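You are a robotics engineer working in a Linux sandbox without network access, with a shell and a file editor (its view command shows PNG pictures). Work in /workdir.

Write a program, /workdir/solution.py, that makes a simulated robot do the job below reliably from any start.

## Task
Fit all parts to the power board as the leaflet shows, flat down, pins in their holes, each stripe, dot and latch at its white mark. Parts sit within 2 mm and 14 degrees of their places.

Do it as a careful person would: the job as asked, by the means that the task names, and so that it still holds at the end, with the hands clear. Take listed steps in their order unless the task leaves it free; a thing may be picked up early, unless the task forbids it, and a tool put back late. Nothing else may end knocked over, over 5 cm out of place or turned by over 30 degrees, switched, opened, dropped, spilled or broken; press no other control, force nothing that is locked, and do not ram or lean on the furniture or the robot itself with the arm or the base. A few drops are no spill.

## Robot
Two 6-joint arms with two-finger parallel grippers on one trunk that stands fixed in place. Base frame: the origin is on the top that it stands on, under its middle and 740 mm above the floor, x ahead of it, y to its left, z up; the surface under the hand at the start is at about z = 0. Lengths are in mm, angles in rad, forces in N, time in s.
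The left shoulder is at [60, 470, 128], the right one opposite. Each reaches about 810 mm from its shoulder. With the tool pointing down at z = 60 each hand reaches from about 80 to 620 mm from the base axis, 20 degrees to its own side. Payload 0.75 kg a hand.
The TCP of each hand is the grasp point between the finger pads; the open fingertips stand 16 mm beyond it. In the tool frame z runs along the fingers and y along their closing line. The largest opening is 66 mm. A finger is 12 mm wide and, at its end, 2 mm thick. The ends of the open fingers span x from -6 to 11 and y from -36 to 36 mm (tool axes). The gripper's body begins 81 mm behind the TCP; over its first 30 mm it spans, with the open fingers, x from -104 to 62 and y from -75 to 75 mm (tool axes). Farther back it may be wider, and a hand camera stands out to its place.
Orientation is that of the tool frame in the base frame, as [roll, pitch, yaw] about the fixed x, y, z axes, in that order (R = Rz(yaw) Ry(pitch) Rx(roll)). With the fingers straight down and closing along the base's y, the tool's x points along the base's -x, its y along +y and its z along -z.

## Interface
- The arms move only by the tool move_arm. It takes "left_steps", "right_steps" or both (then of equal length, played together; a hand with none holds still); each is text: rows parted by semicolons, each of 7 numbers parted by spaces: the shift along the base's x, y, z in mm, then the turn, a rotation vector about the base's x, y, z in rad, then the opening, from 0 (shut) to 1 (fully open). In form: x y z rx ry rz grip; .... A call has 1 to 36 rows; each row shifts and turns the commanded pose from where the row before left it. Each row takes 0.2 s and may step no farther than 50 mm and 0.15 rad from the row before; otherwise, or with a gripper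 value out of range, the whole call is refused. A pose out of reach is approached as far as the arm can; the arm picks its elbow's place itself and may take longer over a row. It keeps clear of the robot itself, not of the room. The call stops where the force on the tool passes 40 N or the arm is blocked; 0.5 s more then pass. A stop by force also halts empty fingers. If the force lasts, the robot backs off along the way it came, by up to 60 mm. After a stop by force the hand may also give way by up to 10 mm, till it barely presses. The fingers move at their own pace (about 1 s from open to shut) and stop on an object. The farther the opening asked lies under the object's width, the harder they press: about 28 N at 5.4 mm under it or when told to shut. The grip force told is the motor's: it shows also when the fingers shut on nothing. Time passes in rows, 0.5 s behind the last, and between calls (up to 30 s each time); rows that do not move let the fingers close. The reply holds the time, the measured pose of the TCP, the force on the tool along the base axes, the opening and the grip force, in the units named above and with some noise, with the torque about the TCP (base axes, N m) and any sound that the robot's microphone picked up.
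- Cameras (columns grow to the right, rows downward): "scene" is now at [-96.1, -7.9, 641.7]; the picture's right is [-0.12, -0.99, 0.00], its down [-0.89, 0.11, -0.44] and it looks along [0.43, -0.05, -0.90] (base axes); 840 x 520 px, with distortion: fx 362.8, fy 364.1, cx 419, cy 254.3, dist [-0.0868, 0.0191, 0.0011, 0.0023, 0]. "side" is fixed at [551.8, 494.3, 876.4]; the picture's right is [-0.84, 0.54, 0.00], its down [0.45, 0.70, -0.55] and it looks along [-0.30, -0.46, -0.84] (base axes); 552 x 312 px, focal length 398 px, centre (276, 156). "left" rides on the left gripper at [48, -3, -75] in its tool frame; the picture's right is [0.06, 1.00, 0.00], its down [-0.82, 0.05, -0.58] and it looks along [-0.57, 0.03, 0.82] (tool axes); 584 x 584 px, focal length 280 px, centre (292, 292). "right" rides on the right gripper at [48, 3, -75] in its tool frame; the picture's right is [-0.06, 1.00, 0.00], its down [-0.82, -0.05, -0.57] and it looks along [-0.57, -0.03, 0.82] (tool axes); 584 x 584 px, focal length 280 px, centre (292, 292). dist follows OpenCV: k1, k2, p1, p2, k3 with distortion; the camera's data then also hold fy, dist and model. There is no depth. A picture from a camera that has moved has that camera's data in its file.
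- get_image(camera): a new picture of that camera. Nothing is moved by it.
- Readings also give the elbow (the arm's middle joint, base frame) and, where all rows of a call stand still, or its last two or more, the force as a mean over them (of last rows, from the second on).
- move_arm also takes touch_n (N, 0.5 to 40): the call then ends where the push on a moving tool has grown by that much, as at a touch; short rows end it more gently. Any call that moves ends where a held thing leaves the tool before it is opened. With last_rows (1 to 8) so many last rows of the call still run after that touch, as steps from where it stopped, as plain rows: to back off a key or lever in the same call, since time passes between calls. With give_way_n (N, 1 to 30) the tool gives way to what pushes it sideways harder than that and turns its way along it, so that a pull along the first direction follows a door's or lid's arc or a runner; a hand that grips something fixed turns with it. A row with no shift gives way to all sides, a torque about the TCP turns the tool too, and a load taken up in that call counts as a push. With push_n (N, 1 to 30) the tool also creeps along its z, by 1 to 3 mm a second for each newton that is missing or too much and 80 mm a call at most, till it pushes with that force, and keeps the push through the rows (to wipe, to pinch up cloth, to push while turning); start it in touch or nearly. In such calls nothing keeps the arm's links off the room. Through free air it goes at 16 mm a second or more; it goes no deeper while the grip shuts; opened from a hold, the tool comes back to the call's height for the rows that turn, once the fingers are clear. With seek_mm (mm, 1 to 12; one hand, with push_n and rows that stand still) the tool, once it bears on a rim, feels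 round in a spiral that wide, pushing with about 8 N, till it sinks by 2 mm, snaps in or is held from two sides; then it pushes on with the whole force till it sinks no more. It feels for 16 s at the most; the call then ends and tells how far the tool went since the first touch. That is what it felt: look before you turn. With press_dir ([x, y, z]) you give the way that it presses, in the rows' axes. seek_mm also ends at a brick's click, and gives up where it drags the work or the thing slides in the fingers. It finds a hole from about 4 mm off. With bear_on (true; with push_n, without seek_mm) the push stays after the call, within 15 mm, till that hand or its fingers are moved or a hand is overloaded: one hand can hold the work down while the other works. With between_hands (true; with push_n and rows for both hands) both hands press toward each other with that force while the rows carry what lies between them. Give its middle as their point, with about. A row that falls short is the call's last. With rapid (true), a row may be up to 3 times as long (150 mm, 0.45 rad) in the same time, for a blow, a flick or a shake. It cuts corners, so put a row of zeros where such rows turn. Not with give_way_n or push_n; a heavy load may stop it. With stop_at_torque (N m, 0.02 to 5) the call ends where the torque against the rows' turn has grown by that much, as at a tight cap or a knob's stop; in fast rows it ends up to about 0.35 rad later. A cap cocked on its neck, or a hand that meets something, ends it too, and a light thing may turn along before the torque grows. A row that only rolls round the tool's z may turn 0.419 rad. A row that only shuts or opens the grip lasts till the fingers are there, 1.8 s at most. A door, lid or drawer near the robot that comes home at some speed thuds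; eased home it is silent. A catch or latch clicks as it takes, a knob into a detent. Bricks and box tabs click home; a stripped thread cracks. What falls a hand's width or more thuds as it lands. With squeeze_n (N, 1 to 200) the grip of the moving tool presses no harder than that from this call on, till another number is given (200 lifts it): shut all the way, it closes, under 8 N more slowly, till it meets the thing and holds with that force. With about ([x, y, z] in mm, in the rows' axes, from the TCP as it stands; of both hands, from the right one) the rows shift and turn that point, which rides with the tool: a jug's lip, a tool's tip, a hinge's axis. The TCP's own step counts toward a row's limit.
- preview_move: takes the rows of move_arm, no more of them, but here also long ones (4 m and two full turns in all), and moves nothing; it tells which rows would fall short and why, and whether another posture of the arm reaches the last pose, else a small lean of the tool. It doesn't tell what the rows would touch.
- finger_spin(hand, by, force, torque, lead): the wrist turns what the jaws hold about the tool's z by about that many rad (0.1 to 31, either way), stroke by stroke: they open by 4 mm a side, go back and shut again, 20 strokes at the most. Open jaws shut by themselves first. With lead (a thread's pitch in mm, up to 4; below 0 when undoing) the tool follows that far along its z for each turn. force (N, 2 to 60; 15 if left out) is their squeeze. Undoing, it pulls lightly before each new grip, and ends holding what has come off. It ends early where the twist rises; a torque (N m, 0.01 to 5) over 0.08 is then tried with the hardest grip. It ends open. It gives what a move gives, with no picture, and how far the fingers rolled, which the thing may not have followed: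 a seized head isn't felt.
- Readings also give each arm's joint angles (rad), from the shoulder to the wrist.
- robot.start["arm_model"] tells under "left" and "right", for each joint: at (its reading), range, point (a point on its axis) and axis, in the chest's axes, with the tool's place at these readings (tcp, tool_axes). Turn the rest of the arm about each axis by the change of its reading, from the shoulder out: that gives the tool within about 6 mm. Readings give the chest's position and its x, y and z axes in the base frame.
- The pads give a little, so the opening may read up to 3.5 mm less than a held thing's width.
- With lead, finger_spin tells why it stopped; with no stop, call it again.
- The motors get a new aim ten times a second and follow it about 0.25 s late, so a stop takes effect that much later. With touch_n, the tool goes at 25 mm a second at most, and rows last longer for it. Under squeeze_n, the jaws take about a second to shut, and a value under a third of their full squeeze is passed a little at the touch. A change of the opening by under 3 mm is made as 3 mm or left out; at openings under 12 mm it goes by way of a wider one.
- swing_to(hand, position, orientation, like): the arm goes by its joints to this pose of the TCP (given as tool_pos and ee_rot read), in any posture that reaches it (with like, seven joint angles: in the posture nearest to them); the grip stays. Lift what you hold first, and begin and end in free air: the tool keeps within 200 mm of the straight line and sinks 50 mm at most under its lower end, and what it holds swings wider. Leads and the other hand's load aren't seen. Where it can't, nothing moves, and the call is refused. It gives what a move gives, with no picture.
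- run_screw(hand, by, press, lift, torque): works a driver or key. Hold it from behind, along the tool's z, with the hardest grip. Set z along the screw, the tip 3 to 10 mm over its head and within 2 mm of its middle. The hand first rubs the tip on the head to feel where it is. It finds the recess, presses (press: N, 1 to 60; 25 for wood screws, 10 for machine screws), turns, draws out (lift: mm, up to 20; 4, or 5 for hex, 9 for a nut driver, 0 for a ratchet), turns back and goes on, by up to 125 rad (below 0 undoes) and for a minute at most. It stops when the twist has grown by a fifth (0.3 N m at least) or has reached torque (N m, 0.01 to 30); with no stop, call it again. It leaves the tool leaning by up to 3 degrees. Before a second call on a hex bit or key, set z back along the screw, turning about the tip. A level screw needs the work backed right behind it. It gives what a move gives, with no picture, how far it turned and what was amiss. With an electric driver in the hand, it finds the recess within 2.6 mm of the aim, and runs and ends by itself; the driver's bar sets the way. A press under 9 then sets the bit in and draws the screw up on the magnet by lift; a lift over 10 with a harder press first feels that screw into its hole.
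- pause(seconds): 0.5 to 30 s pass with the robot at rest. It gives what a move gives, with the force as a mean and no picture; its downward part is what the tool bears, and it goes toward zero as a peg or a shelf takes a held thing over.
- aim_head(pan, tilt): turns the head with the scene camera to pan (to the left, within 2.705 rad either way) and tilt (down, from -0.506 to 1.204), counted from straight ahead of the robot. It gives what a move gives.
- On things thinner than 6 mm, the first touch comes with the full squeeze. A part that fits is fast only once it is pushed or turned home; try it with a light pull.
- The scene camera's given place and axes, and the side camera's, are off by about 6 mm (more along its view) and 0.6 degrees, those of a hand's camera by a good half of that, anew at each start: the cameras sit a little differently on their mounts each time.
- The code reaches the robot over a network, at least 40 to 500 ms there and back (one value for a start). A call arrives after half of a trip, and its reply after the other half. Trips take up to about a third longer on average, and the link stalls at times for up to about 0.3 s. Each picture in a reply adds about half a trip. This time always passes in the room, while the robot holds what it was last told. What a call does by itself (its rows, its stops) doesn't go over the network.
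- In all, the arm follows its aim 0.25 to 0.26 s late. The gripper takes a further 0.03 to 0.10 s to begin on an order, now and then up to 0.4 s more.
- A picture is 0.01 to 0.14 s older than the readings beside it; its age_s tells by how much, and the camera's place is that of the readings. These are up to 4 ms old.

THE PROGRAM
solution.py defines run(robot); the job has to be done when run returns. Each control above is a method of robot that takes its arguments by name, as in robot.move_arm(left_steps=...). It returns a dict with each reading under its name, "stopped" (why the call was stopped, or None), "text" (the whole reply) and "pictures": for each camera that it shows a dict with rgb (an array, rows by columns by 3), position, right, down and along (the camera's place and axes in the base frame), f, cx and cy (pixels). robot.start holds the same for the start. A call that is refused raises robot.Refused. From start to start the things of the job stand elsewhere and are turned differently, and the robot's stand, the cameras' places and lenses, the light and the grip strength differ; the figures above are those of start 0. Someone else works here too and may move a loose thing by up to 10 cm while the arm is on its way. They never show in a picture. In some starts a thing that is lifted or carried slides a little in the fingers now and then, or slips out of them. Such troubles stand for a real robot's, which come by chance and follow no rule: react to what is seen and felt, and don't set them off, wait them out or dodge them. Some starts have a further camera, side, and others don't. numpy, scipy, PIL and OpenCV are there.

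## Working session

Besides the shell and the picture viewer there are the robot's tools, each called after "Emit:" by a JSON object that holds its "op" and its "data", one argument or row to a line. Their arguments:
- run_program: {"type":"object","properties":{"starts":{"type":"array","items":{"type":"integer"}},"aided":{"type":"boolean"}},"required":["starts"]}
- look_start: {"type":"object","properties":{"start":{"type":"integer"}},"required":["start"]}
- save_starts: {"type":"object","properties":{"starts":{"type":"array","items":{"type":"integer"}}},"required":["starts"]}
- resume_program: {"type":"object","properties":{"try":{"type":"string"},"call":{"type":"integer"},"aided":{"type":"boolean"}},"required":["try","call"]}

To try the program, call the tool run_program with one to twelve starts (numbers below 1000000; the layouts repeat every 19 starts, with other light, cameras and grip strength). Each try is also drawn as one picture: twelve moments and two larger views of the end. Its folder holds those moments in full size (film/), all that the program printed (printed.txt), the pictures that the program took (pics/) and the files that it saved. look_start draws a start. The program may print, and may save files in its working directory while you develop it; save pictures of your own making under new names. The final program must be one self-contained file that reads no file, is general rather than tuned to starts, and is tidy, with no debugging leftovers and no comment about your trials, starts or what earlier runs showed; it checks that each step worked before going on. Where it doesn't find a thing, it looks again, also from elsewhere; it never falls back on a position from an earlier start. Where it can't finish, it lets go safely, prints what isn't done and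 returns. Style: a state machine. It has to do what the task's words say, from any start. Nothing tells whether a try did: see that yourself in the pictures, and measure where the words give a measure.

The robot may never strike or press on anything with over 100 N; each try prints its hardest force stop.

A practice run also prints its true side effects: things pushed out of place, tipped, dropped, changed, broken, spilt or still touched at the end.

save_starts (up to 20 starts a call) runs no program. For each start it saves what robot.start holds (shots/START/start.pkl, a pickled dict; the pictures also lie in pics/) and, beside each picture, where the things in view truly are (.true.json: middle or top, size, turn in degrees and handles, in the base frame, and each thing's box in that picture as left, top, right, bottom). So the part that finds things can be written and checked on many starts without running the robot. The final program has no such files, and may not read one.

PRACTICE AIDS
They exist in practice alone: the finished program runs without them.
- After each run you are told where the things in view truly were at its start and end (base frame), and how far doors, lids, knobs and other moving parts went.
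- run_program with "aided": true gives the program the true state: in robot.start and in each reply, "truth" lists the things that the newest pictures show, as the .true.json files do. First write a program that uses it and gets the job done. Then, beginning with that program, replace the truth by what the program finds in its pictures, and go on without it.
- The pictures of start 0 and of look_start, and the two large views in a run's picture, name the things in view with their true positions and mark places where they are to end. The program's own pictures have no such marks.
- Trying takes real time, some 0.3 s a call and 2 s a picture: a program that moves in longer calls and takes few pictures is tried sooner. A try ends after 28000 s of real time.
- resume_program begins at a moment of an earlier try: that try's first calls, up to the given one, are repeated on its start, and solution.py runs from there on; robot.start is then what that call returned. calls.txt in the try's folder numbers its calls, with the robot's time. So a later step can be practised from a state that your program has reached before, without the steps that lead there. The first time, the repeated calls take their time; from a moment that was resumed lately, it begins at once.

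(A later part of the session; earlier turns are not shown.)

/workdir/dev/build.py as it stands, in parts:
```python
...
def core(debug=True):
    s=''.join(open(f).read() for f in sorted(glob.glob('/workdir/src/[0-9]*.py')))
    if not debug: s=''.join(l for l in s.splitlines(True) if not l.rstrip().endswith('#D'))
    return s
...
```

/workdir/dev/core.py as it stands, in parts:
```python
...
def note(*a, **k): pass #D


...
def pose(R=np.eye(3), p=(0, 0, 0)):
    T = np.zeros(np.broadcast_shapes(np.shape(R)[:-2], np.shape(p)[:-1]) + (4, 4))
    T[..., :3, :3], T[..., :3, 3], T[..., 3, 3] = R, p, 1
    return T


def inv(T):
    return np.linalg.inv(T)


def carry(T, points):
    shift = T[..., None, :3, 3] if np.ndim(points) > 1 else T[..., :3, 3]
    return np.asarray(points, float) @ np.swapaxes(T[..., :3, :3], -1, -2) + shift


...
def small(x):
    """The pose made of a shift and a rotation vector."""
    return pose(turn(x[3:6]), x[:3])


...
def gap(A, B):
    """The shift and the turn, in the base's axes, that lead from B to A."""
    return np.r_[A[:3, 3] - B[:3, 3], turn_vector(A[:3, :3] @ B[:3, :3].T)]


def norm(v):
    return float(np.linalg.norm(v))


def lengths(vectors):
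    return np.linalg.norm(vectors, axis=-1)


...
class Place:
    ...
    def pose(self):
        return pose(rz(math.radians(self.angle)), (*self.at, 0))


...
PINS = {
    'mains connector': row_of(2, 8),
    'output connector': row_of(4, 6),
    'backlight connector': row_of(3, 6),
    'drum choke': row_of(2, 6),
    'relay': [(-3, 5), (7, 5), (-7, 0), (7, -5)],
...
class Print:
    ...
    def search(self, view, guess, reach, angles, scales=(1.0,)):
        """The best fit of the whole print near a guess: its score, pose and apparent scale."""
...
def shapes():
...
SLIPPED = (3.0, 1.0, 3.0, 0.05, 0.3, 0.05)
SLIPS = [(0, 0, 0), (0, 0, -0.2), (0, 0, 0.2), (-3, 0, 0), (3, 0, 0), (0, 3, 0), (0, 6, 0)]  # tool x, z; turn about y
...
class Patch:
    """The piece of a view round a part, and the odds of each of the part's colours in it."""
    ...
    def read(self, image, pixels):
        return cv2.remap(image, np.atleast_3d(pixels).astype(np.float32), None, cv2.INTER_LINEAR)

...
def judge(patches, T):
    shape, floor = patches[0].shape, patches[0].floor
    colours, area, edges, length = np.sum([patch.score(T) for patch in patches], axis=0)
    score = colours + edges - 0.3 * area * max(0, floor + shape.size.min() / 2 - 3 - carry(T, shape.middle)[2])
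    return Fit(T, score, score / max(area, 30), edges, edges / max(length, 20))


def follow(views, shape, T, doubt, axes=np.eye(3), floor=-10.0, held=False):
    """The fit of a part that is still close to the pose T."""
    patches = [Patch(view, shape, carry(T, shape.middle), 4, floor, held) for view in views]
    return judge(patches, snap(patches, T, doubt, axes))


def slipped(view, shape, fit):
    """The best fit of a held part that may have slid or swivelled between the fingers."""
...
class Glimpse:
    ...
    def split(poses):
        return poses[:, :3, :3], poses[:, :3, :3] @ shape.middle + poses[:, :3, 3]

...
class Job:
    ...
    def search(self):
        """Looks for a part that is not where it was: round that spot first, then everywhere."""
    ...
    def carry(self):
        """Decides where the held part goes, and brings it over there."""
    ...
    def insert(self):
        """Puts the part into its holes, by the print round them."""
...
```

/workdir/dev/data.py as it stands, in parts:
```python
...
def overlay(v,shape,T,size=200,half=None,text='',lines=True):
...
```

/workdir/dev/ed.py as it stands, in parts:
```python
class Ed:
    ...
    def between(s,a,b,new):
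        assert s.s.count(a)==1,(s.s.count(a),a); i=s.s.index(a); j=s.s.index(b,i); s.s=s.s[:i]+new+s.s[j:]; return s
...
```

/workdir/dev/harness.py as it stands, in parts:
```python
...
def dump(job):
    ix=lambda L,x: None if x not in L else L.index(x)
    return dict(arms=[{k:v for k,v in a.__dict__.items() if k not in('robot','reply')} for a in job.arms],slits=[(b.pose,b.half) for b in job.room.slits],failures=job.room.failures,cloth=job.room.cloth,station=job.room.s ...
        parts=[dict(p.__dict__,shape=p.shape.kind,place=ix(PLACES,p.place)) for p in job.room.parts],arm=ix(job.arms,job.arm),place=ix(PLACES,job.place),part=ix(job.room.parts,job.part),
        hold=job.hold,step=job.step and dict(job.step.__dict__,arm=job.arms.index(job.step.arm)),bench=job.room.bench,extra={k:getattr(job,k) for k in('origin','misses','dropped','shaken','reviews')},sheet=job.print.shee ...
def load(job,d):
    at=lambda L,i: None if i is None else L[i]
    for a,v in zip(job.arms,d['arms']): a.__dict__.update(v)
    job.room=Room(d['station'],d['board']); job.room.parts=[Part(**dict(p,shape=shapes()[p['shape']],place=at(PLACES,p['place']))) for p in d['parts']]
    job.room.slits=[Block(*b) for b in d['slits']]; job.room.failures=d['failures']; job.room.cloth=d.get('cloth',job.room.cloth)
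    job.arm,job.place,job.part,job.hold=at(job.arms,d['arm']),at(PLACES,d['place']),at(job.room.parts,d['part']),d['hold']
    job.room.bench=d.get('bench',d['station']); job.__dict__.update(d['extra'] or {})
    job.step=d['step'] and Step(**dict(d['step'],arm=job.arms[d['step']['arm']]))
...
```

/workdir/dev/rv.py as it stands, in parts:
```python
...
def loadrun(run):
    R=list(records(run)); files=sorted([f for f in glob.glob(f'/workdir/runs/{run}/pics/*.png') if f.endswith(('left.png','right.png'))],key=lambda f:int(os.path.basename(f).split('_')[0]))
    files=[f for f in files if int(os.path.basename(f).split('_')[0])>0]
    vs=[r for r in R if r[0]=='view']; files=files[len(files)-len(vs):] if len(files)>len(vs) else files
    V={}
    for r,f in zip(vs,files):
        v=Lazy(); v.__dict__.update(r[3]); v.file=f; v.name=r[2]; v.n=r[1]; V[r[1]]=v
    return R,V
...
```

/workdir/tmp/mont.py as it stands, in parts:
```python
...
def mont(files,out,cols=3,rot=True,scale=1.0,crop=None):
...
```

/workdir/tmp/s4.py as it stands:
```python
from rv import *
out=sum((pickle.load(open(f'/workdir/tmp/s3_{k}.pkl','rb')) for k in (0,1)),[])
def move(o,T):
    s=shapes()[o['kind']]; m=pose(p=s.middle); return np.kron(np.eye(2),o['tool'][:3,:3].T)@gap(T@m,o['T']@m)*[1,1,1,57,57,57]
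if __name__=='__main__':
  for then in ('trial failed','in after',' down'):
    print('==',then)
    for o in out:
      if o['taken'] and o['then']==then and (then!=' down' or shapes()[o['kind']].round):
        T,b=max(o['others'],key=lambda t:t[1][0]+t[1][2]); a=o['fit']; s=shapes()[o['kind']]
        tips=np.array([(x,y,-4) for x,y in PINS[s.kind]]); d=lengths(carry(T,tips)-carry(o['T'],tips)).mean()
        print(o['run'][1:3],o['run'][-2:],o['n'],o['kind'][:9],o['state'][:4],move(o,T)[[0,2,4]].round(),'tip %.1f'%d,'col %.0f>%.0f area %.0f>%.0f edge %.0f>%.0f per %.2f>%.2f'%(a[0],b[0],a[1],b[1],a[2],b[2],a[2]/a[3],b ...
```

View /workdir/tmp/a.png

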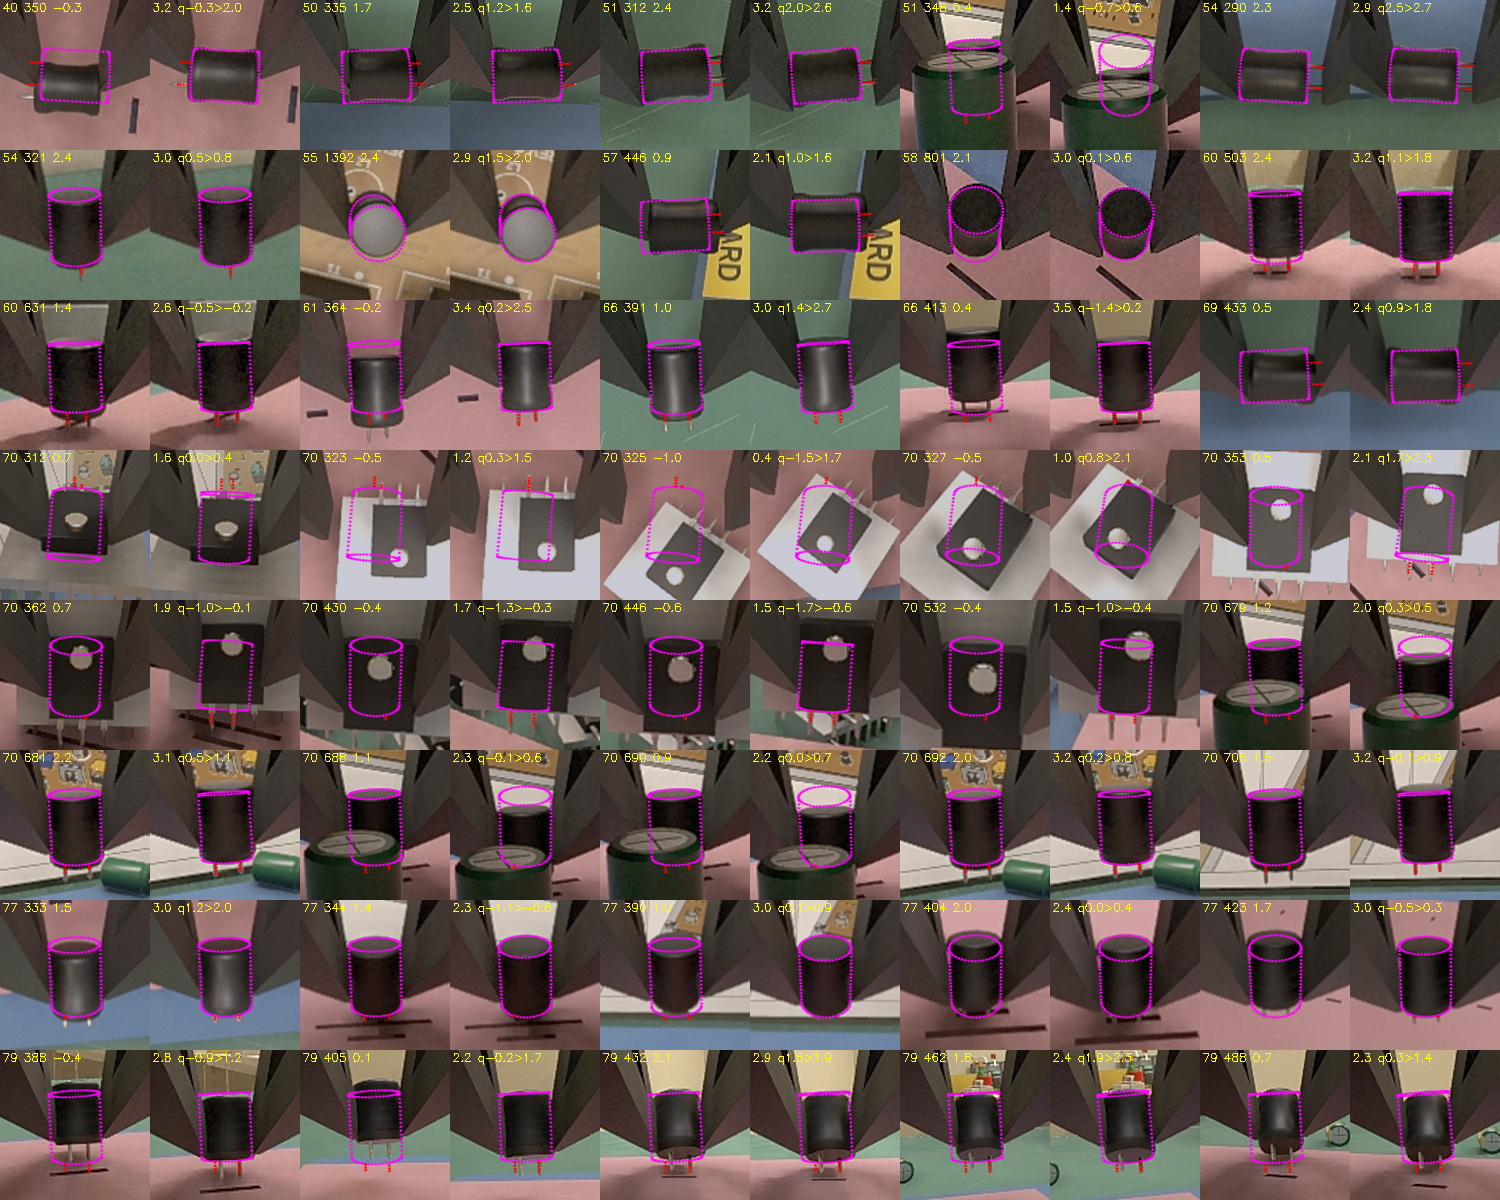

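```bash
cd /workdir/dev; grep -a -E "found (drum|heat)|examined|SETBACK| shut|carry " ../runs/027_start70/out.txt | awk '$1<800' | cut -c1-150; cat ../src/55_survey.py; grep -n -A14 "def without" ../src/10_geometry.py; grep -n "^KINDS\|^ALIKE" -A3 ../src/*.py
```

```text
65 found heat sink [('heat si', np.float64(3.6), array([432., 307.,   6.]))]
65 found drum choke [('drum ch', np.float64(3.5), array([ 169., -189.,    7.]))]
72 examined mains connector q 4.4 tilt 72 [213.3 196.4  15.6] moved [-0.4 -0.5 -0. ] 3
80  shut 15.1 of 15.9 24.4
83 == carry CN1 t=172 cpu=60 real=425
83 carry cost 5.1 rest 1 [265.9 196.1  14. ]
105 examined mains connector q 3.6 tilt 2 [266.3 196.   21.1] moved [-0.3  0.3  0.3] 3
113  shut 11.2 of 11.9 25.2
116 == carry CN1 t=226 cpu=62 real=506
116 carry cost 0.0 final [304.1  61.1  24. ]
140 examined output connector q 4.4 tilt 95 [ 481.7 -384.4    4.8] moved [-0.3  0.4  0. ] 4
148  shut 25.0 of 25.9 25.2
151 == carry CN2 t=287 cpu=67 real=591
151 carry cost 11.9 rest 0 [ 325.2 -214.    18.9]
167 examined output connector q 4.2 tilt 91 [ 330.  -214.1   19. ] moved [-0.8  0.1 -0.2] 2
176  shut 25.0 of 25.9 24.8
179 == carry CN2 t=336 cpu=69 real=657
179 carry cost 4.0 rest 1 [ 438.8 -220.3   14. ]
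199 examined output connector q 3.2 tilt 1 [ 439.3 -219.6   20.6] moved [-0.2  0.7  0.8] 0
207  shut 25.0 of 25.9 24.5
210 == carry CN2 t=386 cpu=70 real=730
210 carry cost 0.0 final [ 387.8 -142.3   24. ]
233 examined backlight connector q 4.5 tilt 70 [ 294.8 -401.3    7.6] moved [0.  0.1 0.4] 1
241  shut 19.0 of 19.9 25.0
244 == carry CN3 t=443 cpu=72 real=809
244 carry cost 3.8 rest 1 [ 438.8 -220.3   14. ]
266 examined backlight connector q 4.6 tilt 1 [ 438.1 -220.9   20.6] moved [-0.2 -0.2  0.2] 2
274  shut 19.0 of 19.9 24.9
277 == carry CN3 t=497 cpu=73 real=893
277 carry cost 0.0 final [ 324.  -142.3   24. ]
301 examined drum choke q 2.9 tilt 132 [473.8  -1.7  24.4] moved [0.1 1.1 1.4] 67
309  shut 14.3 of 12.2 24.9
312 == carry L2 t=561 cpu=77 real=986
312 carry cost 17.2 rest 0 [397.7 141.6  20.1]
320 SETBACK set_down the arm fell short
323 == carry L2 t=580 cpu=78 real=1036
323 carry cost 15.8 rest -0 [393.7 143.8  20.1]
340 examined drum choke q 3.2 tilt 72 [396.6 131.7  30.1] moved [3.  0.3 3.3] 64
350  shut 14.6 of 12.2 25.6
353 == carry L2 t=636 cpu=80 real=1129
353 carry cost 10.0 rest 1 [435.8 253.1  14. ]
444 SETBACK stand the pins did not drop in
446 == carry L2 t=772 cpu=83 real=1490
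446 carry cost 9.8 rest 1 [358.1 142.3  14. ]
530 SETBACK stand the pins did not drop in
532 == carry L2 t=899 cpu=86 real=1804
532 carry cost inf final [305.7 -65.   24. ]
572 found heat sink []
578 examined drum choke q 3.9 tilt 89 [ 169.2 -189.2    6.8] moved [-0.2  0.2 -0.3] 2
586  shut 11.7 of 12.3 25.0
589 == carry L2 t=1002 cpu=101 real=1945
589 carry cost 18.9 rest -0 [ 329.8 -221.9   20.1]
605 examined drum choke q 3.5 tilt 92 [ 331.1 -215.4   20.5] moved [-0.3 -0.   0.6] 10
613  shut 11.7 of 12.2 24.7
616 == carry L2 t=1050 cpu=105 real=2021
616 carry cost 16.3 rest 0 [ 428.8 -301.7   20.1]
631 examined drum choke q 3.2 tilt 90 [ 426.2 -293.9   20.6] moved [-1.4 -0.   1.8] 7
639  shut 11.4 of 12.2 24.9
642 == carry L2 t=1092 cpu=109 real=2088
642 carry cost 16.4 rest 0 [ 329.5 -221.9   20.1]
657 examined drum choke q 3.4 tilt 89 [ 331.3 -210.1   20.4] moved [0.5 2.6 1. ] 1
665  shut 11.7 of 12.2 24.6
668 == carry L2 t=1135 cpu=113 real=2152
668 carry cost 10.4 rest 1 [ 438.8 -220.1   14. ]
703 SETBACK stand no straight way
705 == carry L2 t=1189 cpu=115 real=2284
705 carry cost 16.3 rest 0 [ 329.3 -221.8   20.1]
720 examined drum choke q 3.1 tilt 89 [ 328.7 -208.4   20.8] moved [-2.4  8.3  1.6] 18
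728  shut 11.7 of 12.3 25.8
731 == carry L2 t=1234 cpu=120 real=2354
731 carry cost 10.5 rest 1 [266.2 196.2  14. ]
751 examined drum choke q 2.5 tilt 0 [267.3 197.   22. ] moved [ 0.4 -1.8  0.3] 0
760  shut 11.7 of 12.2 24.7
763 == carry L2 t=1296 cpu=122 real=2453
763 carry cost 0.4 final [306.2 -64.9  24. ]
788 examined relay q 3.3 tilt 1 [172.5  81.   12.3] moved [-0.3  0.3 -0. ] 2
796  shut 14.6 of 15.6 24.6
799 == carry K1 t=1351 cpu=124 real=2557
799 carry cost 0.0 final [362.   21.1  24. ]


# ---------------------------------------------------------------- finding the station and the parts

def balance(views, board):
    """The gains that give the board its usual brown in one camera's views."""
    points = carry(board, np.transpose(grid(np.arange(-110, 111, 7), np.arange(-65, 66, 7), [0])))
    colours = []
    for view in views:
        pixels = view.project(points)
        x, y = pixels[view.holds(pixels)].round().astype(int).T
        colours.append(view.rgb[y, x][~finger_mask(view, 3)[y, x]])
    return BOARD_BROWN / np.median(np.vstack(colours), axis=0)


def mosaic(views, plane, half, step, measure):
    """A measure of the colours on a plane, averaged over the views by how well they show it."""
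    total, weights = 0.0, 1e-3
    for view in views:
        flat, valid = view.flatten(view.rgb, plane, half, step)
        hidden, _ = view.flatten(finger_mask(view, 6).astype(np.uint8), plane, half, step)
        ray = view.pose[:3, 3] - plane[:3, 3]
        weight = (valid & (hidden == 0)) * (250 * ray[2] / (ray @ ray)) ** 4
        total, weights = total + weight * measure(flat), weights + weight
    return (total / weights).astype(np.float32)


def find_station(views, step, angles):
    """The pose at which the two foams cover most of the pink in the views, and the share that is pink."""
    plane, half, pink = pose(p=(330, 0, FOAM_Z)), np.array([300, 460]), 0.0
    for view in views:
        votes = np.where(shows(view, 'foam', ('table', 'mat', 'paper', 'board', 'cloth')), 1, -1) * ~finger_mask(view, 3)
        flat, valid = view.flatten(votes.astype(np.float32), plane, half, step)
        pink = pink + flat * valid
    pink, best = pink.clip(-1, 1), (-np.inf, None)
    middle, size, apart = half / step, 2 * np.round(np.array(FOAM_HALF) / step).astype(int) + 1, round(FOAM_Y / step)
    for angle in angles:
        turned = cv2.warpAffine(pink, cv2.getRotationMatrix2D(middle, math.degrees(angle), 1), pink.shape[::-1])
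        cover = cv2.blur(turned, size, borderType=cv2.BORDER_CONSTANT)
        _, score, _, at = cv2.minMaxLoc(cover[2 * apart:] + cover[:-2 * apart])
        if score > best[0]:
            shift = (np.add(at, (0, apart)) - middle) * step - (FOAM_X, 0)
            best = score, plane @ pose(rz(angle)) @ pose(p=(*shift, -FOAM_Z))
    return best[1], best[0] / 4 + 0.5


# The slits that the left and the right foam have for pins, each by its middle and its extent.
SLITS = {
    1: [(-85, 54, 0, 8), (0, 54, 22.5, 0), (85, 56.5, 26, 0), (85, 49.5, 11, 0), (-85, 0, 22.5, 0), (-5, 0, 0, 13),
        (5, 0, 0, 13), (85, 0, 0, 10), (-83, -49, 10, 0), (-7, -54, 0, 10), (7, -54, 0, 10), (73, -54, 0, 20),
        (97, -54, 0, 15)],
    -1: [(-85, 54, 0, 6), (0, 54, 0, 5), (87.5, 54, 0, 26), (80.5, 54, 0, 11), (-85, 0, 5, 0), (0, 0, 5, 0),
         (-85, -54, 0, 12), (0, -54, 0, 5), (85, -54, 0, 18)],
}


def find_slits(views, station, side):
    """The slits of one foam, laid over the dark lines in the views, as blocks with their x along them."""
    plane, step = station @ pose(p=(FOAM_X, side * FOAM_Y, FOAM_Z)), 0.5
    dark = mosaic(views, plane, FOAM_HALF, step, lambda flat: (1 - flat / (cv2.medianBlur(flat, 21) + 1.0))[..., 0].clip(0))
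    dark = cv2.GaussianBlur(dark, (0, 0), 1.5)
    points = np.array([(x + t * dx, y + t * dy, 0) for x, y, dx, dy in SLITS[side] for t in np.linspace(-0.5, 0.5, 7)])
    best = pose()
    for reach in (8, 1.5, 0.4):
        x, y, angle = grid(*[np.linspace(-reach, reach, 17)] * 3)
        trials = best @ pose(rz(angle / 300), np.c_[x, y, 0 * x])
        pixels = ((carry(trials, points)[..., :2] + FOAM_HALF) / step).astype(np.float32)
        best = trials[cv2.remap(dark, pixels, None, cv2.INTER_CUBIC).sum(1).argmax()]
    note('slits', best[:2, 3], '%.2f' % np.degrees(yaw_of(best)), '%.2f' % cv2.remap(dark, pixels, None, cv2.INTER_CUBIC).mean(1).max()) #D
    return [Block(plane @ best @ pose(rz(math.atan2(dy, dx)), (x, y, 0)), ((dx + dy) / 2 + 1.2, 1.2, 4))
            for x, y, dx, dy in SLITS[side]]


@functools.cache
def likelihood_of(shape):
    """How often a kind of part shows each tone."""
    shares = np.bincount(shape.paint, shape.areas) / shape.areas.sum()
    return sum(share * likelihood(colour) for share, colour in zip(shares, shape.colours))


# The kinds in the order in which they are sought, the large and the striking first; the last four look alike.
KINDS = ['large transformer', 'relay', 'backlight connector', 'small transformer', 'bulk capacitor', 'line choke',
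         'heat sink', 'film capacitor', 'output connector', 'mains connector', 'drum choke', 'small capacitor']
ALIKE = KINDS[-4:]


def identify(views, shape, centre, slack, floor, rng, guesses=(), rivals=True):
    """The part that lies near centre: of this kind, unless one that looks alike fits better."""
    best = locate(views, shape, centre, slack, floor, rng, guesses)
    if rivals and shape.kind in ALIKE and best.quality > 1:
        for rival in [shapes()[kind] for kind in ALIKE if kind != shape.kind]:
            fit = locate(views, rival, carry(best.pose, shape.middle), 3, floor, rng)
            if fit.score > best.score:
                shape, best = rival, fit
    return Part(shape, best.pose, best.quality)


def cloth_round(part, views):
    """The points beside a part that some views show as cloth, and none as anything else."""
    steps = np.arange(-39, 40, 3)
    points = part.middle + np.transpose(grid(steps, steps, np.arange(-15, 16, 3)))
    local, votes = carry(inv(part.pose), points), 0
    for view in views:
        pixels, eye = view.project(points), carry(inv(part.pose), view.pose[:3, 3])
        x, y = pixels.clip(0, view.size - 1).round().astype(int).T
        cloth = cv2.medianBlur(np.uint8(shows(view, 'cloth', PALETTE)), 5)
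        plain = view.holds(pixels) & ~finger_mask(view, 3)[y, x] & np.isinf(part.shape.blocker.entries(local, eye - local))
        votes = votes + plain * np.where(cv2.dilate(cloth, np.ones((5, 5), np.uint8))[y, x], 1, -9)
    return points[(votes > 1) & (points[:, 2] > 0)]


def views_of(views, point, radius, count=4):
    """The views that show this point best, each from another side."""
    ranked, rim = [], point + radius * np.r_[np.eye(3), -np.eye(3)]
    for view in views:
        pixels, ray = view.project(rim), view.pose[:3, 3] - point
        if view.holds(pixels).all() and ray[2] > 0.45 * norm(ray):
            x, y = pixels.astype(int).T
            if finger_mask(view, 3)[y, x].sum() < 2:
                ranked.append((norm(ray), view))
    chosen = []
    while ranked and len(chosen) < count:
        sides = np.array([unit(view.pose[:3, 3] - point) for view in chosen] + [-EZ])
        costs = [distance * (1 + (sides @ unit(view.pose[:3, 3] - point)).max().clip(0) ** 8)
                 for distance, view in ranked]
        chosen.append(ranked.pop(int(np.argmin(costs)))[1])
    return chosen


class Chart:
    """The tones that some views show just above the floors of the work area."""
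    STEP, HEIGHT = 2.0, 6.0

    def __init__(self, room, views):
        self.room, self.views = room, views
        x, y = np.meshgrid(np.arange(-32, 580, self.STEP), np.arange(-540, 500, self.STEP))
        self.points = np.stack([x, y, 0 * x], -1)
        self.points[..., 2] = room.floor_at(self.points) + self.HEIGHT
        self.free = np.min([block.distance(self.points) for block in room.fixtures()], axis=0) > 1
        self.layers = []
        for view in views:
            pixels = view.project(self.points).astype(np.float32)
            open_ = cv2.remap((~finger_mask(view, 4)).astype(np.uint8), pixels, None, cv2.INTER_NEAREST)
            rays = view.pose[:3, 3] - self.points
            weight = open_ * self.free * ((rays[..., 2] / lengths(rays) - 0.45).clip(0) * 300 / lengths(rays))
            rgb = cv2.remap(cv2.GaussianBlur(view.rgb, (0, 0), 0.6), pixels, None, cv2.INTER_LINEAR) * view.gain
            seen = rgb[weight > 0]
            other = 0.6 * tone_shares(seen) + 0.2 * tone_shares(seen[::3, None] * [[0.8], [0.62]]) + 0.2 * backdrop()
            self.layers.append((tone_bins(seen), other + 4e-6, weight > 0, weight[weight > 0].astype(np.float32)))

    def spots(self, shape, known):
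        """The places outside the known blocks that look most like this kind of part, the best first."""
        votes, weights = np.zeros(self.free.shape, np.float32), np.full(self.free.shape, 0.1, np.float32)
        for bins, other, where, weight in self.layers:
            votes[where] += weight * (np.log((likelihood_of(shape)[bins] + 2e-6) / other[bins]).clip(-2, 4) + 2)
            weights[where] += weight
        votes *= clearance(known, self.points[..., None, :]) > 3
        votes = cv2.GaussianBlur(votes / weights, (0, 0), 0.3 * shape.radius / self.STEP)
        reach = round((shape.radius + 10) / self.STEP)
        ring = cv2.circle(np.zeros((2 * reach + 1,) * 2, np.uint8), (reach, reach), reach, 1)
        votes -= 0.3 * cv2.dilate(votes, ring)
        peaks = (votes == cv2.dilate(votes, np.ones((11, 11), np.uint8))) & (votes > 0.3)
        return self.points[peaks][np.argsort(-votes[peaks])]

    def find(self, shape, count, known, rng):
        """As many as count parts of this kind outside the known blocks, and others that were met on the way."""
        found = []
        for rank, spot in enumerate(self.spots(shape, known)[:count + 7]):
            views, centre = views_of(self.views, spot, shape.radius), spot + (np.median(shape.size) / 2 - self.HEIGHT) * EZ
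            least = 3.1 if rank < count + 2 else 2.2
            if views and sum(part.shape is shape and part.quality > least for part in found) < count:
                part = identify(views, shape, centre, 8, self.room.floor_round(spot), rng)
                if (part.quality > max(part.shape.poor - 0.7, 1 if part.shape is shape else 2)
                        and views_of(views, part.middle, shape.radius / 2) and clearance(known, part.middle[None]) > 2):
                    found.append(part)
        kept = []
        for part in sorted(found, key=lambda part: -part.quality):
            if all(norm(part.middle - other.middle) > shape.radius for other in kept):
                kept.append(part)
        return [part for part in kept if part.shape is shape][:count] + [p for p in kept if p.shape is not shape]
177:    def without(self, others, own):
178-        """A copy in which other things are masked, unless they are behind this one; all are given by corners."""
179-        view, eye, mine = copy.copy(self), self.pose[:2, 3], self.outline(own, 2)
180-        for corners in others:
181-            behind = norm(corners.mean(0)[:2] - eye) > norm(own.mean(0)[:2] - eye)
182-            view.masked = view.masked | self.outline(corners, 1) & ~(mine & behind)
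183-        return view
184-
185-    def flatten(self, image, plane, half, step):
186-        """The image as seen square onto a plane (rows along its y), and where it is valid."""
187-        u, v = (np.arange(-round(h / step), round(h / step) + 1) * step for h in half)
188-        points = plane[:3, 3] + u[None, :, None] * plane[:3, 0] + v[:, None, None] * plane[:3, 1]
189-        pixels = self.project(points).astype(np.float32)
190-        return cv2.remap(image, pixels, None, cv2.INTER_LINEAR), self.holds(pixels)
../src/55_survey.py:82:KINDS = ['large transformer', 'relay', 'backlight connector', 'small transformer', 'bulk capacitor', 'line choke',
../src/55_survey.py-83-         'heat sink', 'film capacitor', 'output connector', 'mains connector', 'drum choke', 'small capacitor']
../src/55_survey.py:84:ALIKE = KINDS[-4:]
../src/55_survey.py-85-
../src/55_survey.py-86-
../src/55_survey.py-87-def identify(views, shape, centre, slack, floor, rng, guesses=(), rivals=True):
```

```bash
cd /workdir/dev; cat > ../tmp/t1.py <<'E'
import re,glob,numpy as np
n=0
for f in sorted(glob.glob('/workdir/runs/02[4567]_start*/out.txt')):
    L=open(f,errors='ignore').read().split('\n'); kind=''
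    for i,l in enumerate(L):
        m=re.search(r'examined (.*?) q (\S+) tilt (\S+)',l)
        if m: kind=m.groups()
        m=re.search(r'(\d+) +shut (\S+) of (\S+)',l)
        if m:
            n+=1; d=float(m.group(2))-float(m.group(3))
            if d>0.3 or d<-2.5:
                nxt=next((x for x in L[i:] if re.search('in after|trial failed|SETBACK| down',x)),'')
                h=next((x for x in L[i:i+150] if re.search('hold q',x)),'')
                print(f[14:25],m.group(1),kind,m.group(2),m.group(3),h[5:17],'->',re.search('in after|trial failed|SETBACK.*| down|$',nxt).group(0))
print(n)
E
python3 ../tmp/t1.py; grep -a "found " ../runs/027_start70/out.txt | sed 's/np.float64//g; s/array//g' | cut -c1-210 | tail -n 22
```

```text
025_start40 1023 ('bulk capacitor', '3.2', '90') 35.1 39.5  hold q 3.0  ->  down
025_start42 834 ('small capacitor', '3.6', '90') 22.9 26.0 hold q -0.4  ->  down
025_start44 552 ('film capacitor', '3.7', '95') 19.0 23.9 hold q 1.8 [ ->  down
025_start45 1143 ('small capacitor', '4.4', '91') 20.5 26.0  hold q 2.8  ->  down
025_start46 1607 ('small capacitor', '3.5', '88') 22.8 26.0  hold q 0.8  ->  down
025_start47 80 ('mains connector', '4.1', '180') 8.7 11.9 old q 4.2 [  ->  down
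025_start47 292 ('backlight connector', '4.6', '69') 11.8 18.0 hold q 2.2 [ ->  down
026_start50 332 ('drum choke', '4.1', '91') 15.5 19.8 hold q 1.2 [ ->  down
026_start50 891 ('small capacitor', '4.0', '92') 19.8 25.0 hold q 2.9 [ ->  down
026_start52 766 ('film capacitor', '3.6', '89') 18.9 23.6 hold q 2.6 [ ->  down
026_start54 1126 ('bulk capacitor', '2.8', '90') 34.7 39.9  hold q 2.9  ->  down
026_start55 982 ('small capacitor', '3.4', '91') 19.9 25.0 hold q 0.2 [ ->  down
026_start56 983 ('small capacitor', '3.9', '89') 20.1 25.0 hold q 2.1 [ ->  down
026_start57 349 ('backlight connector', '4.7', '72') 11.9 17.0 hold q 1.4 [ ->  down
026_start57 443 ('drum choke', '4.2', '89') 15.1 19.8 hold q 1.0 [ ->  down
026_start58 1550 ('small capacitor', '3.7', '92') 20.0 25.0  hold q 2.2  ->  down
026_start60 1007 ('film capacitor', '3.4', '91') 18.7 23.6  hold q 2.4  ->  down
026_start65 732 ('film capacitor', '3.8', '92') 18.9 23.6 hold q 3.1 [ ->  down
026_start65 904 ('small capacitor', '3.6', '91') 20.0 25.0 hold q 0.9 [ ->  down
027_start61 905 ('small capacitor', '3.4', '90') 19.8 25.0 hold q 3.0 [ ->  down
027_start64 473 ('film capacitor', '3.1', '93') 19.2 23.6 hold q 3.7 [ ->  down
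027_start66 175 ('output connector', '3.0', '178') 26.4 25.9 hold q 2.0 [ ->  down
027_start66 202 ('output connector', '4.0', '179') 8.7 11.9 hold q 4.3 [ ->  down
027_start66 296 ('backlight connector', '4.8', '71') 12.0 17.0 hold q 1.8 [ ->  down
027_start67 825 ('small capacitor', '4.1', '91') 20.0 25.0 hold q 3.0 [ ->  down
027_start69 294 ('backlight connector', '4.5', '180') 9.2 11.9 hold q 5.3 [ ->  down
027_start69 1010 ('small capacitor', '3.6', '92') 20.2 25.0  hold q 3.3  ->  down
027_start69 1103 ('small capacitor', '3.7', '89') 19.9 25.0  hold q 2.4  ->  down
027_start70 309 ('drum choke', '2.9', '132') 14.3 12.2 hold q 0.0 [ ->  down
027_start70 350 ('drum choke', '3.2', '72') 14.6 12.2 hold q 1.7 [ -> trial failed
027_start71 774 ('film capacitor', '3.8', '90') 19.1 23.6 hold q 2.9 [ ->  down
027_start77 1135 ('small capacitor', '4.2', '92') 20.6 25.0  hold q 2.8  ->  down
1262
65 found relay [('relay', (3.0), ([173.,  81.,  12.]))]
65 found backlight connector [('backlig', (4.3), ([ 295., -401.,    7.]))]
65 found small transformer [('small t', (3.9), ([479., 153.,  22.]))]
65 found bulk capacitor [('bulk ca', (3.4), ([374., 314.,  12.]))]
65 found line choke [('line ch', (3.8), ([351., 196.,  26.]))]
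65 found heat sink [('heat si', (3.6), ([432., 307.,   6.]))]
65 found film capacitor [('film ca', (3.6), ([197., 283.,  10.])), ('film ca', (3.2), ([315., 301.,  10.]))]
65 found output connector [('output ', (4.2), ([ 482., -385.,    5.]))]
65 found mains connector [('mains c', (3.5), ([214., 197.,  16.]))]
65 found drum choke [('drum ch', (3.5), ([ 169., -189.,    7.]))]
65 found small capacitor [('small c', (3.6), ([ 217., -419.,    6.])), ('small c', (3.1), ([ 497., -257.,   14.])), ('small c', (3.0), ([ 318., -274.,   25.])), ('small c', (2.3), ([ 397., -206.,   25.])), ('dr
572 found heat sink []
1266 found heat sink []
1555 found heat sink []
1978 found heat sink []
2138 found heat sink [('heat si', (3.0), ([ 272., -102.,   14.]))]
2151 found heat sink [('heat si', (2.4), ([273.,  33.,  17.]))]
2164 found heat sink [('heat si', (1.6), ([400.,  80.,  49.]))]
2176 found heat sink []
2207 found heat sink []
2238 found heat sink [('heat si', (1.1), ([438.,  16.,  20.]))]
2250 found heat sink [('heat si', (3.5), ([396., 138.,  18.]))]
```

```bash
cd /workdir; python3 - <<'E'
import sys; sys.path.insert(0,'dev')
from ed import Ed
with Ed('src/40_vision.py') as e:
    e.between('def slipped(view','class Glimpse:','''def slipped(view, shape, before, least):
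    """The fit of a held part that has slid or swivelled between the fingers, if it plainly has; else the one before.

    A shift along the line of sight hardly shows, so it takes stronger signs."""
    fit, tool = before, view.tool
    for _ in range(3):
        guesses = [tool @ small((x, 0, z, 0, angle, 0)) @ inv(tool) @ fit.pose for x, z, angle in SLIPS]
        fits = [follow([view], shape, T, SLIPPED, tool[:3, :3], held=True) for T in guesses]
        fit = max([fit] + fits, key=lambda fit: fit.score + 2 * fit.edges)
        if fit.sharpness > 2.5 or fit not in fits:
            break
    depth = np.ptp([norm(carry(one.pose, shape.middle) - view.pose[:3, 3]) for one in (fit, before)])
    gain = fit.sharpness - before.sharpness + 0.3 * (fit.quality - before.quality)
    note('  slip? s %.1f %.1f q %.1f gain %.2f depth %.1f' % (before.sharpness, fit.sharpness, fit.quality, gain, depth), np.kron(np.eye(2), tool[:3, :3].T) @ gap(fit.pose @ pose(p=shape.middle), before.pose @ pose(p=shape.middle)) * [1, 1, 1, 57, 57, 57], 'TAKEN' * int(gain > 0.3 + 0.06 * depth and fit.sharpness > least)) #D
    return fit if gain > 0.3 + 0.06 * depth and fit.sharpness > least else before


''')
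with Ed('src/70_job.py') as e:
    e.between("        guesses = [tool @ small((x, 0, z","        if not self.glimpse or lengths","        fit = slipped(view, shape, fit, 2.3 - 0.5 * self.misses)\n")
E
cd dev; python3 build.py; grep -n "def note" -A8 core.py harness.py | head -40; cat > ../tmp/s7.py <<'E'
from s4 import *
import core
res=[]; last=None; got=[]
core.note=lambda *a,**k: got.append(a)
for o in sorted(out,key=lambda o:(o['run'],o['n']))[int(sys.argv[1])*686:][:686]:
    a=o['fit']; best=max(b[2]/max(b[3],20)+.3*(b[0]+b[2])/b[1] for _,b in o['others'])
    if best-a[2]/max(a[3],20)-.3*(a[0]+a[2])/a[1]<.25 and a[2]/max(a[3],20)>2.3 and not o['taken']: continue
    if o['run']!=last: R,V=loadrun(o['run']); last=o['run']
    s=shapes()[o['kind']]; v=V[o['n']]
    fit=judge([Patch(v,s,carry(o['T'],s.middle),4,held=True)],o['T']); new=slipped(v,s,fit,2.3-.5*(o['state']=='recover'))
    res.append(dict(o,f=fit.__dict__,new=new.__dict__,now=new is not fit,log=got[-1],ims=[overlay(v,s,T,150,s.radius+5,text=t,lines=1) for T,t in((fit.pose,'%s %d %.1f'%(o['run'][-2:],o['n'],fit.sharpness)),(new.pose,'%.1f q%.1f>%.1f'%(new.sharpness,fit.quality,new.quality)))]))
pickle.dump(res,open(f'/workdir/tmp/s7_{sys.argv[1]}.pkl','wb')); print(len(res))
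E
export PYTHONPATH=.:../tmp OMP_NUM_THREADS=1; (python3 ../tmp/s7.py 0 & python3 ../tmp/s7.py 1; wait)
cat > ../tmp/s8.py <<'E'
from s4 import *
import collections
res=sum((pickle.load(open(f'/workdir/tmp/s7_{k}.pkl','rb')) for k in (0,1)),[])
print(sorted(collections.Counter((r['taken'],r['now'],r['then']) for r in res).items()))
def tip(r):
    s=shapes()[r['kind']]; tips=np.array([(x,y,-4) for x,y in PINS[s.kind]]); return lengths(carry(r['new']['pose'],tips)-carry(r['T'],tips)).mean()
for r in res:
    if r['taken'] and not r['now']: print(r['run'][-2:],r['n'],r['kind'][:9],r['state'][:4],r['log'][0][8:],r['log'][1][[0,2,4]].round(),r['then'])
sel=[r for r in res if r['now'] and not r['taken'] and tip(r)>1.8 and r['then']!=' down']; print(len(sel),[(r['n'],r['then'][:2]) for r in sel])
mont([i for r in sel[:40] for i in r['ims']],'/workdir/tmp/a.png',10,False)
E
python3 ../tmp/s8.py
```

```text
2594 lines
core.py:18:def note(*a, **k): pass #D
core.py-19-
core.py-20-
core.py-21-# ---------------------------------------------------------------- geometry
core.py-22-
core.py-23-EX, EY, EZ = np.eye(3)
core.py-24-
core.py-25-
core.py-26-def about(axis, angle):
--
harness.py:26:def note(*a,view=None,arm=None,fit=None,state=None,job=None):
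harness.py-27-    if SPY is None: return
harness.py-28-    if view is not None: pickle.dump(('view',SPY.n,arm,{k:v for k,v in view.__dict__.items() if k!='rgb'}),REC)
harness.py-29-    if fit is not None: pickle.dump(('fit',SPY.n,a[0],fit),REC)
harness.py-30-    if state is not None:
harness.py-31-        a=('==',state.__name__,job.place.label if job.place else '','t=%.0f cpu=%.0f real=%.0f'%(SPY.t,time.process_time(),time.time()-T0))
harness.py-32-        if job.room and job.room.parts: pickle.dump(('state',SPY.n,SPY.t,state.__name__,dump(job)),REC); SEEN.append(1)
harness.py-33-        if state.__name__=='choose' and sum(bool(p.place) for p in job.room.parts)>=LIMIT: raise SystemExit
harness.py-34-        if job.setbacks[job.place]>=MAXSET or time.time()-T0>REAL or os.path.exists('/workdir/STOP'): raise SystemExitTraceback (most recent call last):
  File "/workdir/dev/../tmp/s7.py", line 1, in <module>
    from s4 import *
  File "/workdir/tmp/s4.py", line 1, in <module>
    from rv import *
  File "/workdir/dev/rv.py", line 2, in <module>
    from data import *
  File "/workdir/dev/data.py", line 1, in <module>
    from core import *
  File "/workdir/dev/core.py", line 10, in <module>
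    import cv2
ModuleNotFoundError: No module named 'cv2'
Traceback (most recent call last):
  File "/workdir/dev/../tmp/s7.py", line 1, in <module>
    from s4 import *
  File "/workdir/tmp/s4.py", line 1, in <module>
    from rv import *
  File "/workdir/dev/rv.py", line 2, in <module>
    from data import *
  File "/workdir/dev/data.py", line 1, in <module>
    from core import *
  File "/workdir/dev/core.py", line 10, in <module>
    import cv2
ModuleNotFoundError: No module named 'cv2'
Traceback (most recent call last):
  File "/workdir/dev/../tmp/s8.py", line 1, in <module>
    from s4 import *
  File "/workdir/tmp/s4.py", line 1, in <module>
    from rv import *
  File "/workdir/dev/rv.py", line 2, in <module>
    from data import *
  File "/workdir/dev/data.py", line 1, in <module>
    from core import *
  File "/workdir/dev/core.py", line 10, in <module>
    import cv2
ModuleNotFoundError: No module named 'cv2'
```

View /workdir/tmp/a.png

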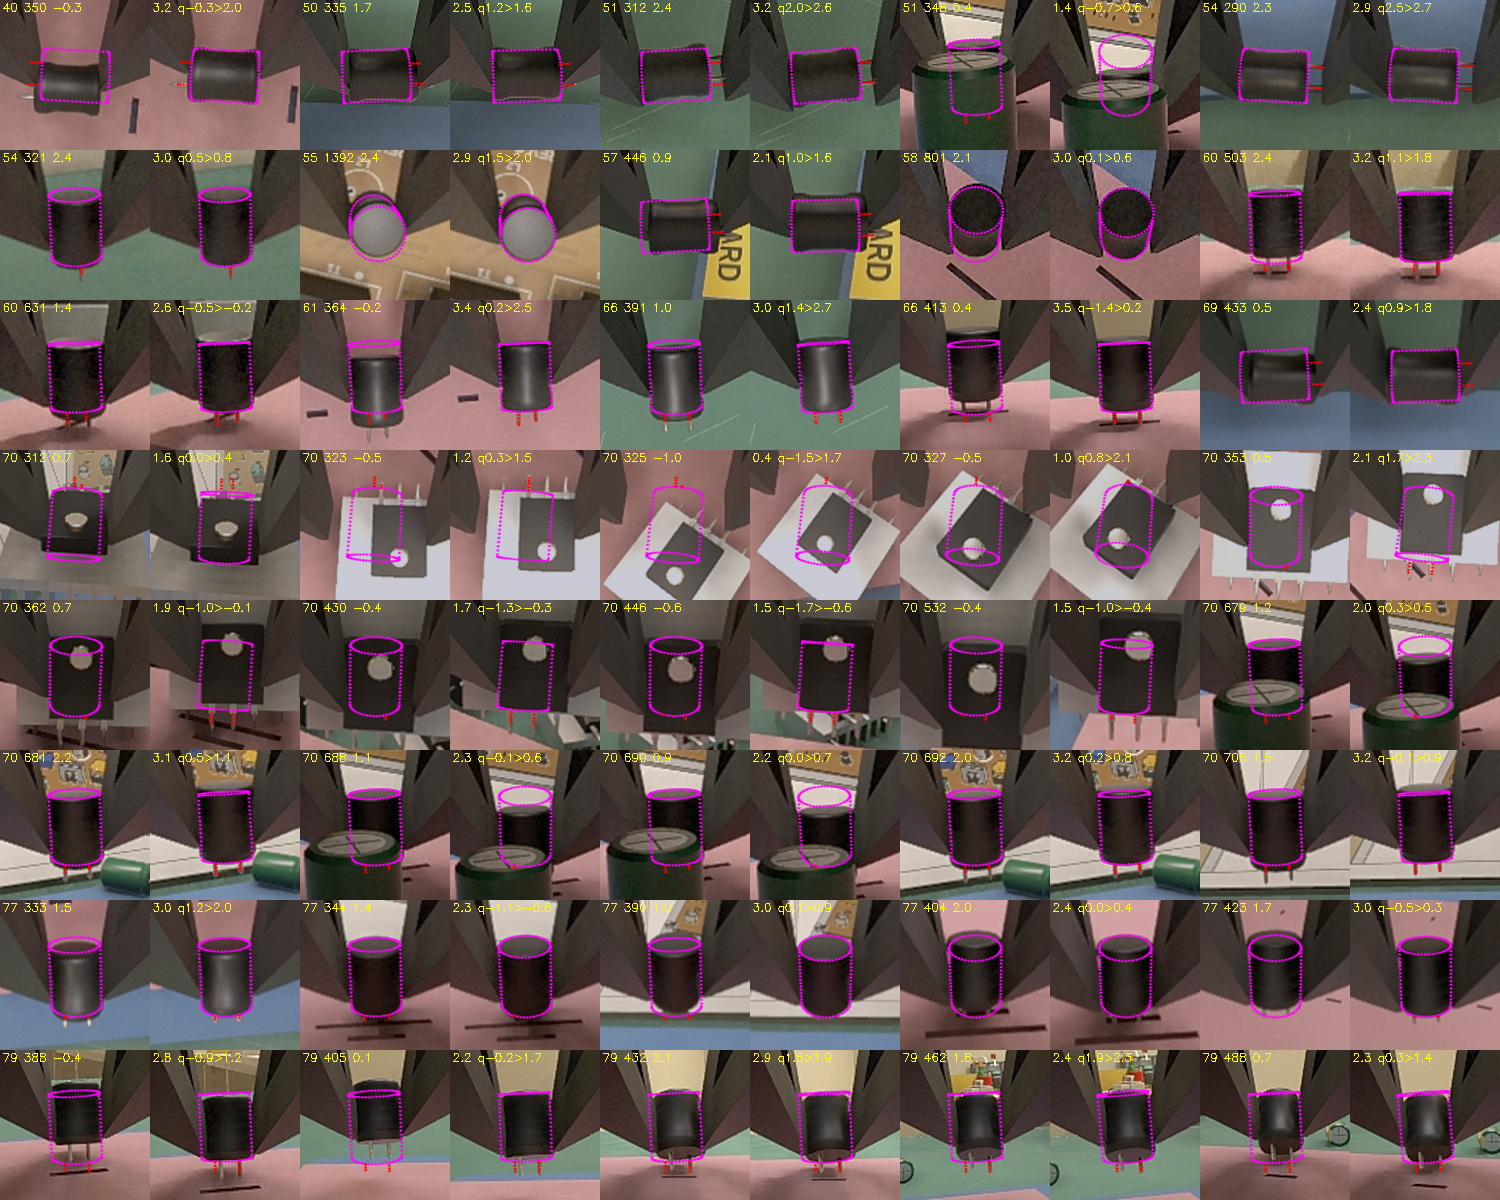

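```bash
cd /workdir/dev; export PYTHONPATH=.:../tmp:$PYTHONPATH OMP_NUM_THREADS=1; (python3 ../tmp/s7.py 0 & python3 ../tmp/s7.py 1; wait); python3 ../tmp/s8.py
```

```text
155
169
[((False, False, ' down'), 35), ((False, False, 'in after'), 51), ((False, False, 'trial failed'), 17), ((False, True, ' down'), 30), ((False, True, 'SETBACK'), 4), ((False, True, 'in after'), 30), ((False, True, 'trial failed'), 18), ((True, False, ' down'), 19), ((True, False, 'in after'), 10), ((True, False, 'trial failed'), 14), ((True, True, ' down'), 47), ((True, True, 'SETBACK'), 2), ((True, True, 'in after'), 32), ((True, True, 'trial failed'), 15)]
43 1536 heat sink lift s 1.8 1.9 q 3.9 gain 0.18 depth 5.3 [-1.  5. -2.]  down
44 904 small cap lift s 2.8 2.7 q 3.4 gain 0.16 depth 1.9 [-2.  1. -6.] in after
47 389 drum chok lift s 3.1 3.1 q 2.4 gain 0.06 depth 0.3 [-0.  0.  0.] in after
50 83 mains con lift s 2.3 2.4 q 4.1 gain 0.10 depth 0.1 [-0.  0.  1.]  down
52 1126 small cap lift s 3.0 2.9 q 2.3 gain -0.02 depth 1.3 [-1.  1.  1.] trial failed
53 431 relay lift s 3.0 3.0 q 3.9 gain 0.12 depth 1.8 [-1.  1. -3.]  down
53 897 small cap lift s 2.9 2.9 q 2.3 gain 0.07 depth 1.0 [ 0. -1. -1.] trial failed
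54 965 small cap lift s 2.9 2.9 q 1.8 gain 0.01 depth 0.9 [-0.  1.  0.] trial failed
55 614 small tra set_ s 2.6 2.7 q 4.3 gain 0.30 depth 0.4 [-0.  0. -7.]  down
55 1447 drum chok lift s 2.8 2.7 q 2.1 gain 0.02 depth 5.8 [-1.  6. 12.] in after
56 1291 bulk capa lift s 2.8 2.7 q 3.1 gain -0.00 depth 0.3 [-0.  0. -0.] in after
58 1553 small cap lift s 1.7 2.1 q 2.8 gain 0.56 depth 8.7 [-4.  8. -6.]  down
60 1358 small cap lift s 2.9 2.9 q 3.6 gain 0.11 depth 1.8 [ 1. -2.  2.] in after
60 1389 small cap lift s 2.9 2.9 q 2.9 gain 0.00 depth 0.0 [0. 0. 0.] in after
65 907 small cap lift s -0.5 1.6 q 2.1 gain 2.50 depth 1.8 [ -2.   1. -12.]  down
65 935 small cap lift s 3.0 3.0 q 3.9 gain 0.07 depth 2.3 [-0.  2.  9.]  down
65 1157 small cap lift s 2.7 2.9 q 2.4 gain 0.38 depth 3.0 [-2.  2. -1.] trial failed
65 1486 heat sink lift s 2.8 2.8 q 2.2 gain 0.15 depth 0.6 [-0.  0. -0.] in after
59 740 small cap lift s 2.9 2.9 q 2.7 gain -0.03 depth 2.3 [-1.  2.  1.] trial failed
61 1002 small cap lift s 3.1 3.2 q 4.2 gain 0.19 depth 0.0 [0. 0. 5.] in after
62 992 small cap lift s 2.7 2.8 q 2.9 gain 0.10 depth 1.2 [ 0. -1. -1.] trial failed
64 865 small cap lift s 2.8 3.0 q 4.2 gain 0.35 depth 1.2 [-0. -2. -2.]  down
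66 178 output co lift s 0.7 1.1 q 2.5 gain 0.60 depth 0.4 [ -0.   0. -10.]  down
66 299 backlight lift s -1.1 0.8 q 3.0 gain 2.29 depth 1.4 [-2.  0. -1.]  down
66 568 film capa lift s 3.0 3.0 q 3.6 gain 0.25 depth 1.4 [-1.  1. -1.] in after
66 941 small cap lift s 2.6 2.8 q 4.3 gain 0.37 depth 2.2 [-1.  2. -6.]  down
67 426 drum chok lift s 2.9 2.9 q 1.6 gain 0.02 depth 1.9 [-1.  2.  1.] trial failed
67 962 small cap lift s 2.9 2.9 q 2.6 gain -0.00 depth 1.3 [-1.  1.  1.] trial failed
69 1106 small cap lift s 1.4 1.8 q 3.1 gain 0.64 depth 5.3 [-2.  5.  2.]  down
70 323 drum chok reco s -0.5 1.2 q 1.5 gain 2.06 depth 1.5 [ 1.  2. -9.]  down
70 325 drum chok set_ s -1.0 0.4 q 1.7 gain 2.33 depth 3.4 [ 8. -0.  7.]  down
70 327 drum chok set_ s -0.5 1.0 q 2.1 gain 1.92 depth 3.1 [ 3. -2. 10.]  down
70 532 drum chok reco s -0.4 1.5 q -0.4 gain 2.09 depth 2.2 [ 8.  2. 12.]  down
70 616 drum chok lift s 2.7 3.1 q 2.5 gain 0.56 depth 5.1 [-1.  5.  7.]  down
70 642 drum chok lift s 3.2 3.2 q 2.5 gain 0.15 depth 3.0 [-1.  3.  8.]  down
71 406 drum chok lift s 2.6 2.9 q 0.8 gain 0.32 depth 2.0 [ 1. -2. -7.] trial failed
71 965 small cap lift s 2.9 2.9 q 2.5 gain 0.07 depth 1.4 [-1.  1. -2.] trial failed
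71 1382 small cap lift s 2.8 2.7 q 3.1 gain 0.05 depth 1.6 [-2.  1. -7.] trial failed
71 1777 small cap lift s 2.8 2.8 q 3.0 gain 0.05 depth 0.1 [-0.  0. -1.] trial failed
77 281 drum chok lift s 2.9 3.1 q 2.4 gain 0.34 depth 4.7 [-1.  5.  6.] trial failed
77 307 drum chok reco s 3.4 3.4 q 1.2 gain 0.13 depth 2.1 [-0.  2.  3.]  down
77 1934 heat sink lift s 2.5 2.6 q 3.2 gain 0.27 depth 2.2 [ 1. -2.  1.] in after
79 405 drum chok stan s 0.1 2.2 q 1.7 gain 2.66 depth 6.1 [-6.  4.  5.] trial failed
31 [(157, 'in'), (236, 'in'), (203, 'in'), (1012, 'SE'), (1212, 'in'), (1272, 'in'), (281, 'in'), (1215, 'SE'), (831, 'in'), (365, 'in'), (1534, 'tr'), (1573, 'tr'), (801, 'in'), (2033, 'in'), (631, 'tr'), (766, 'in'), (1350, 'tr'), (413, 'in'), (1428, 'tr'), (1575, 'tr'), (1645, 'in'), (681, 'tr'), (688, 'tr'), (692, 'tr'), (1451, 'tr'), (1520, 'tr'), (404, 'tr'), (1332, 'tr'), (343, 'tr'), (388, 'tr'), (488, 'tr')]
```

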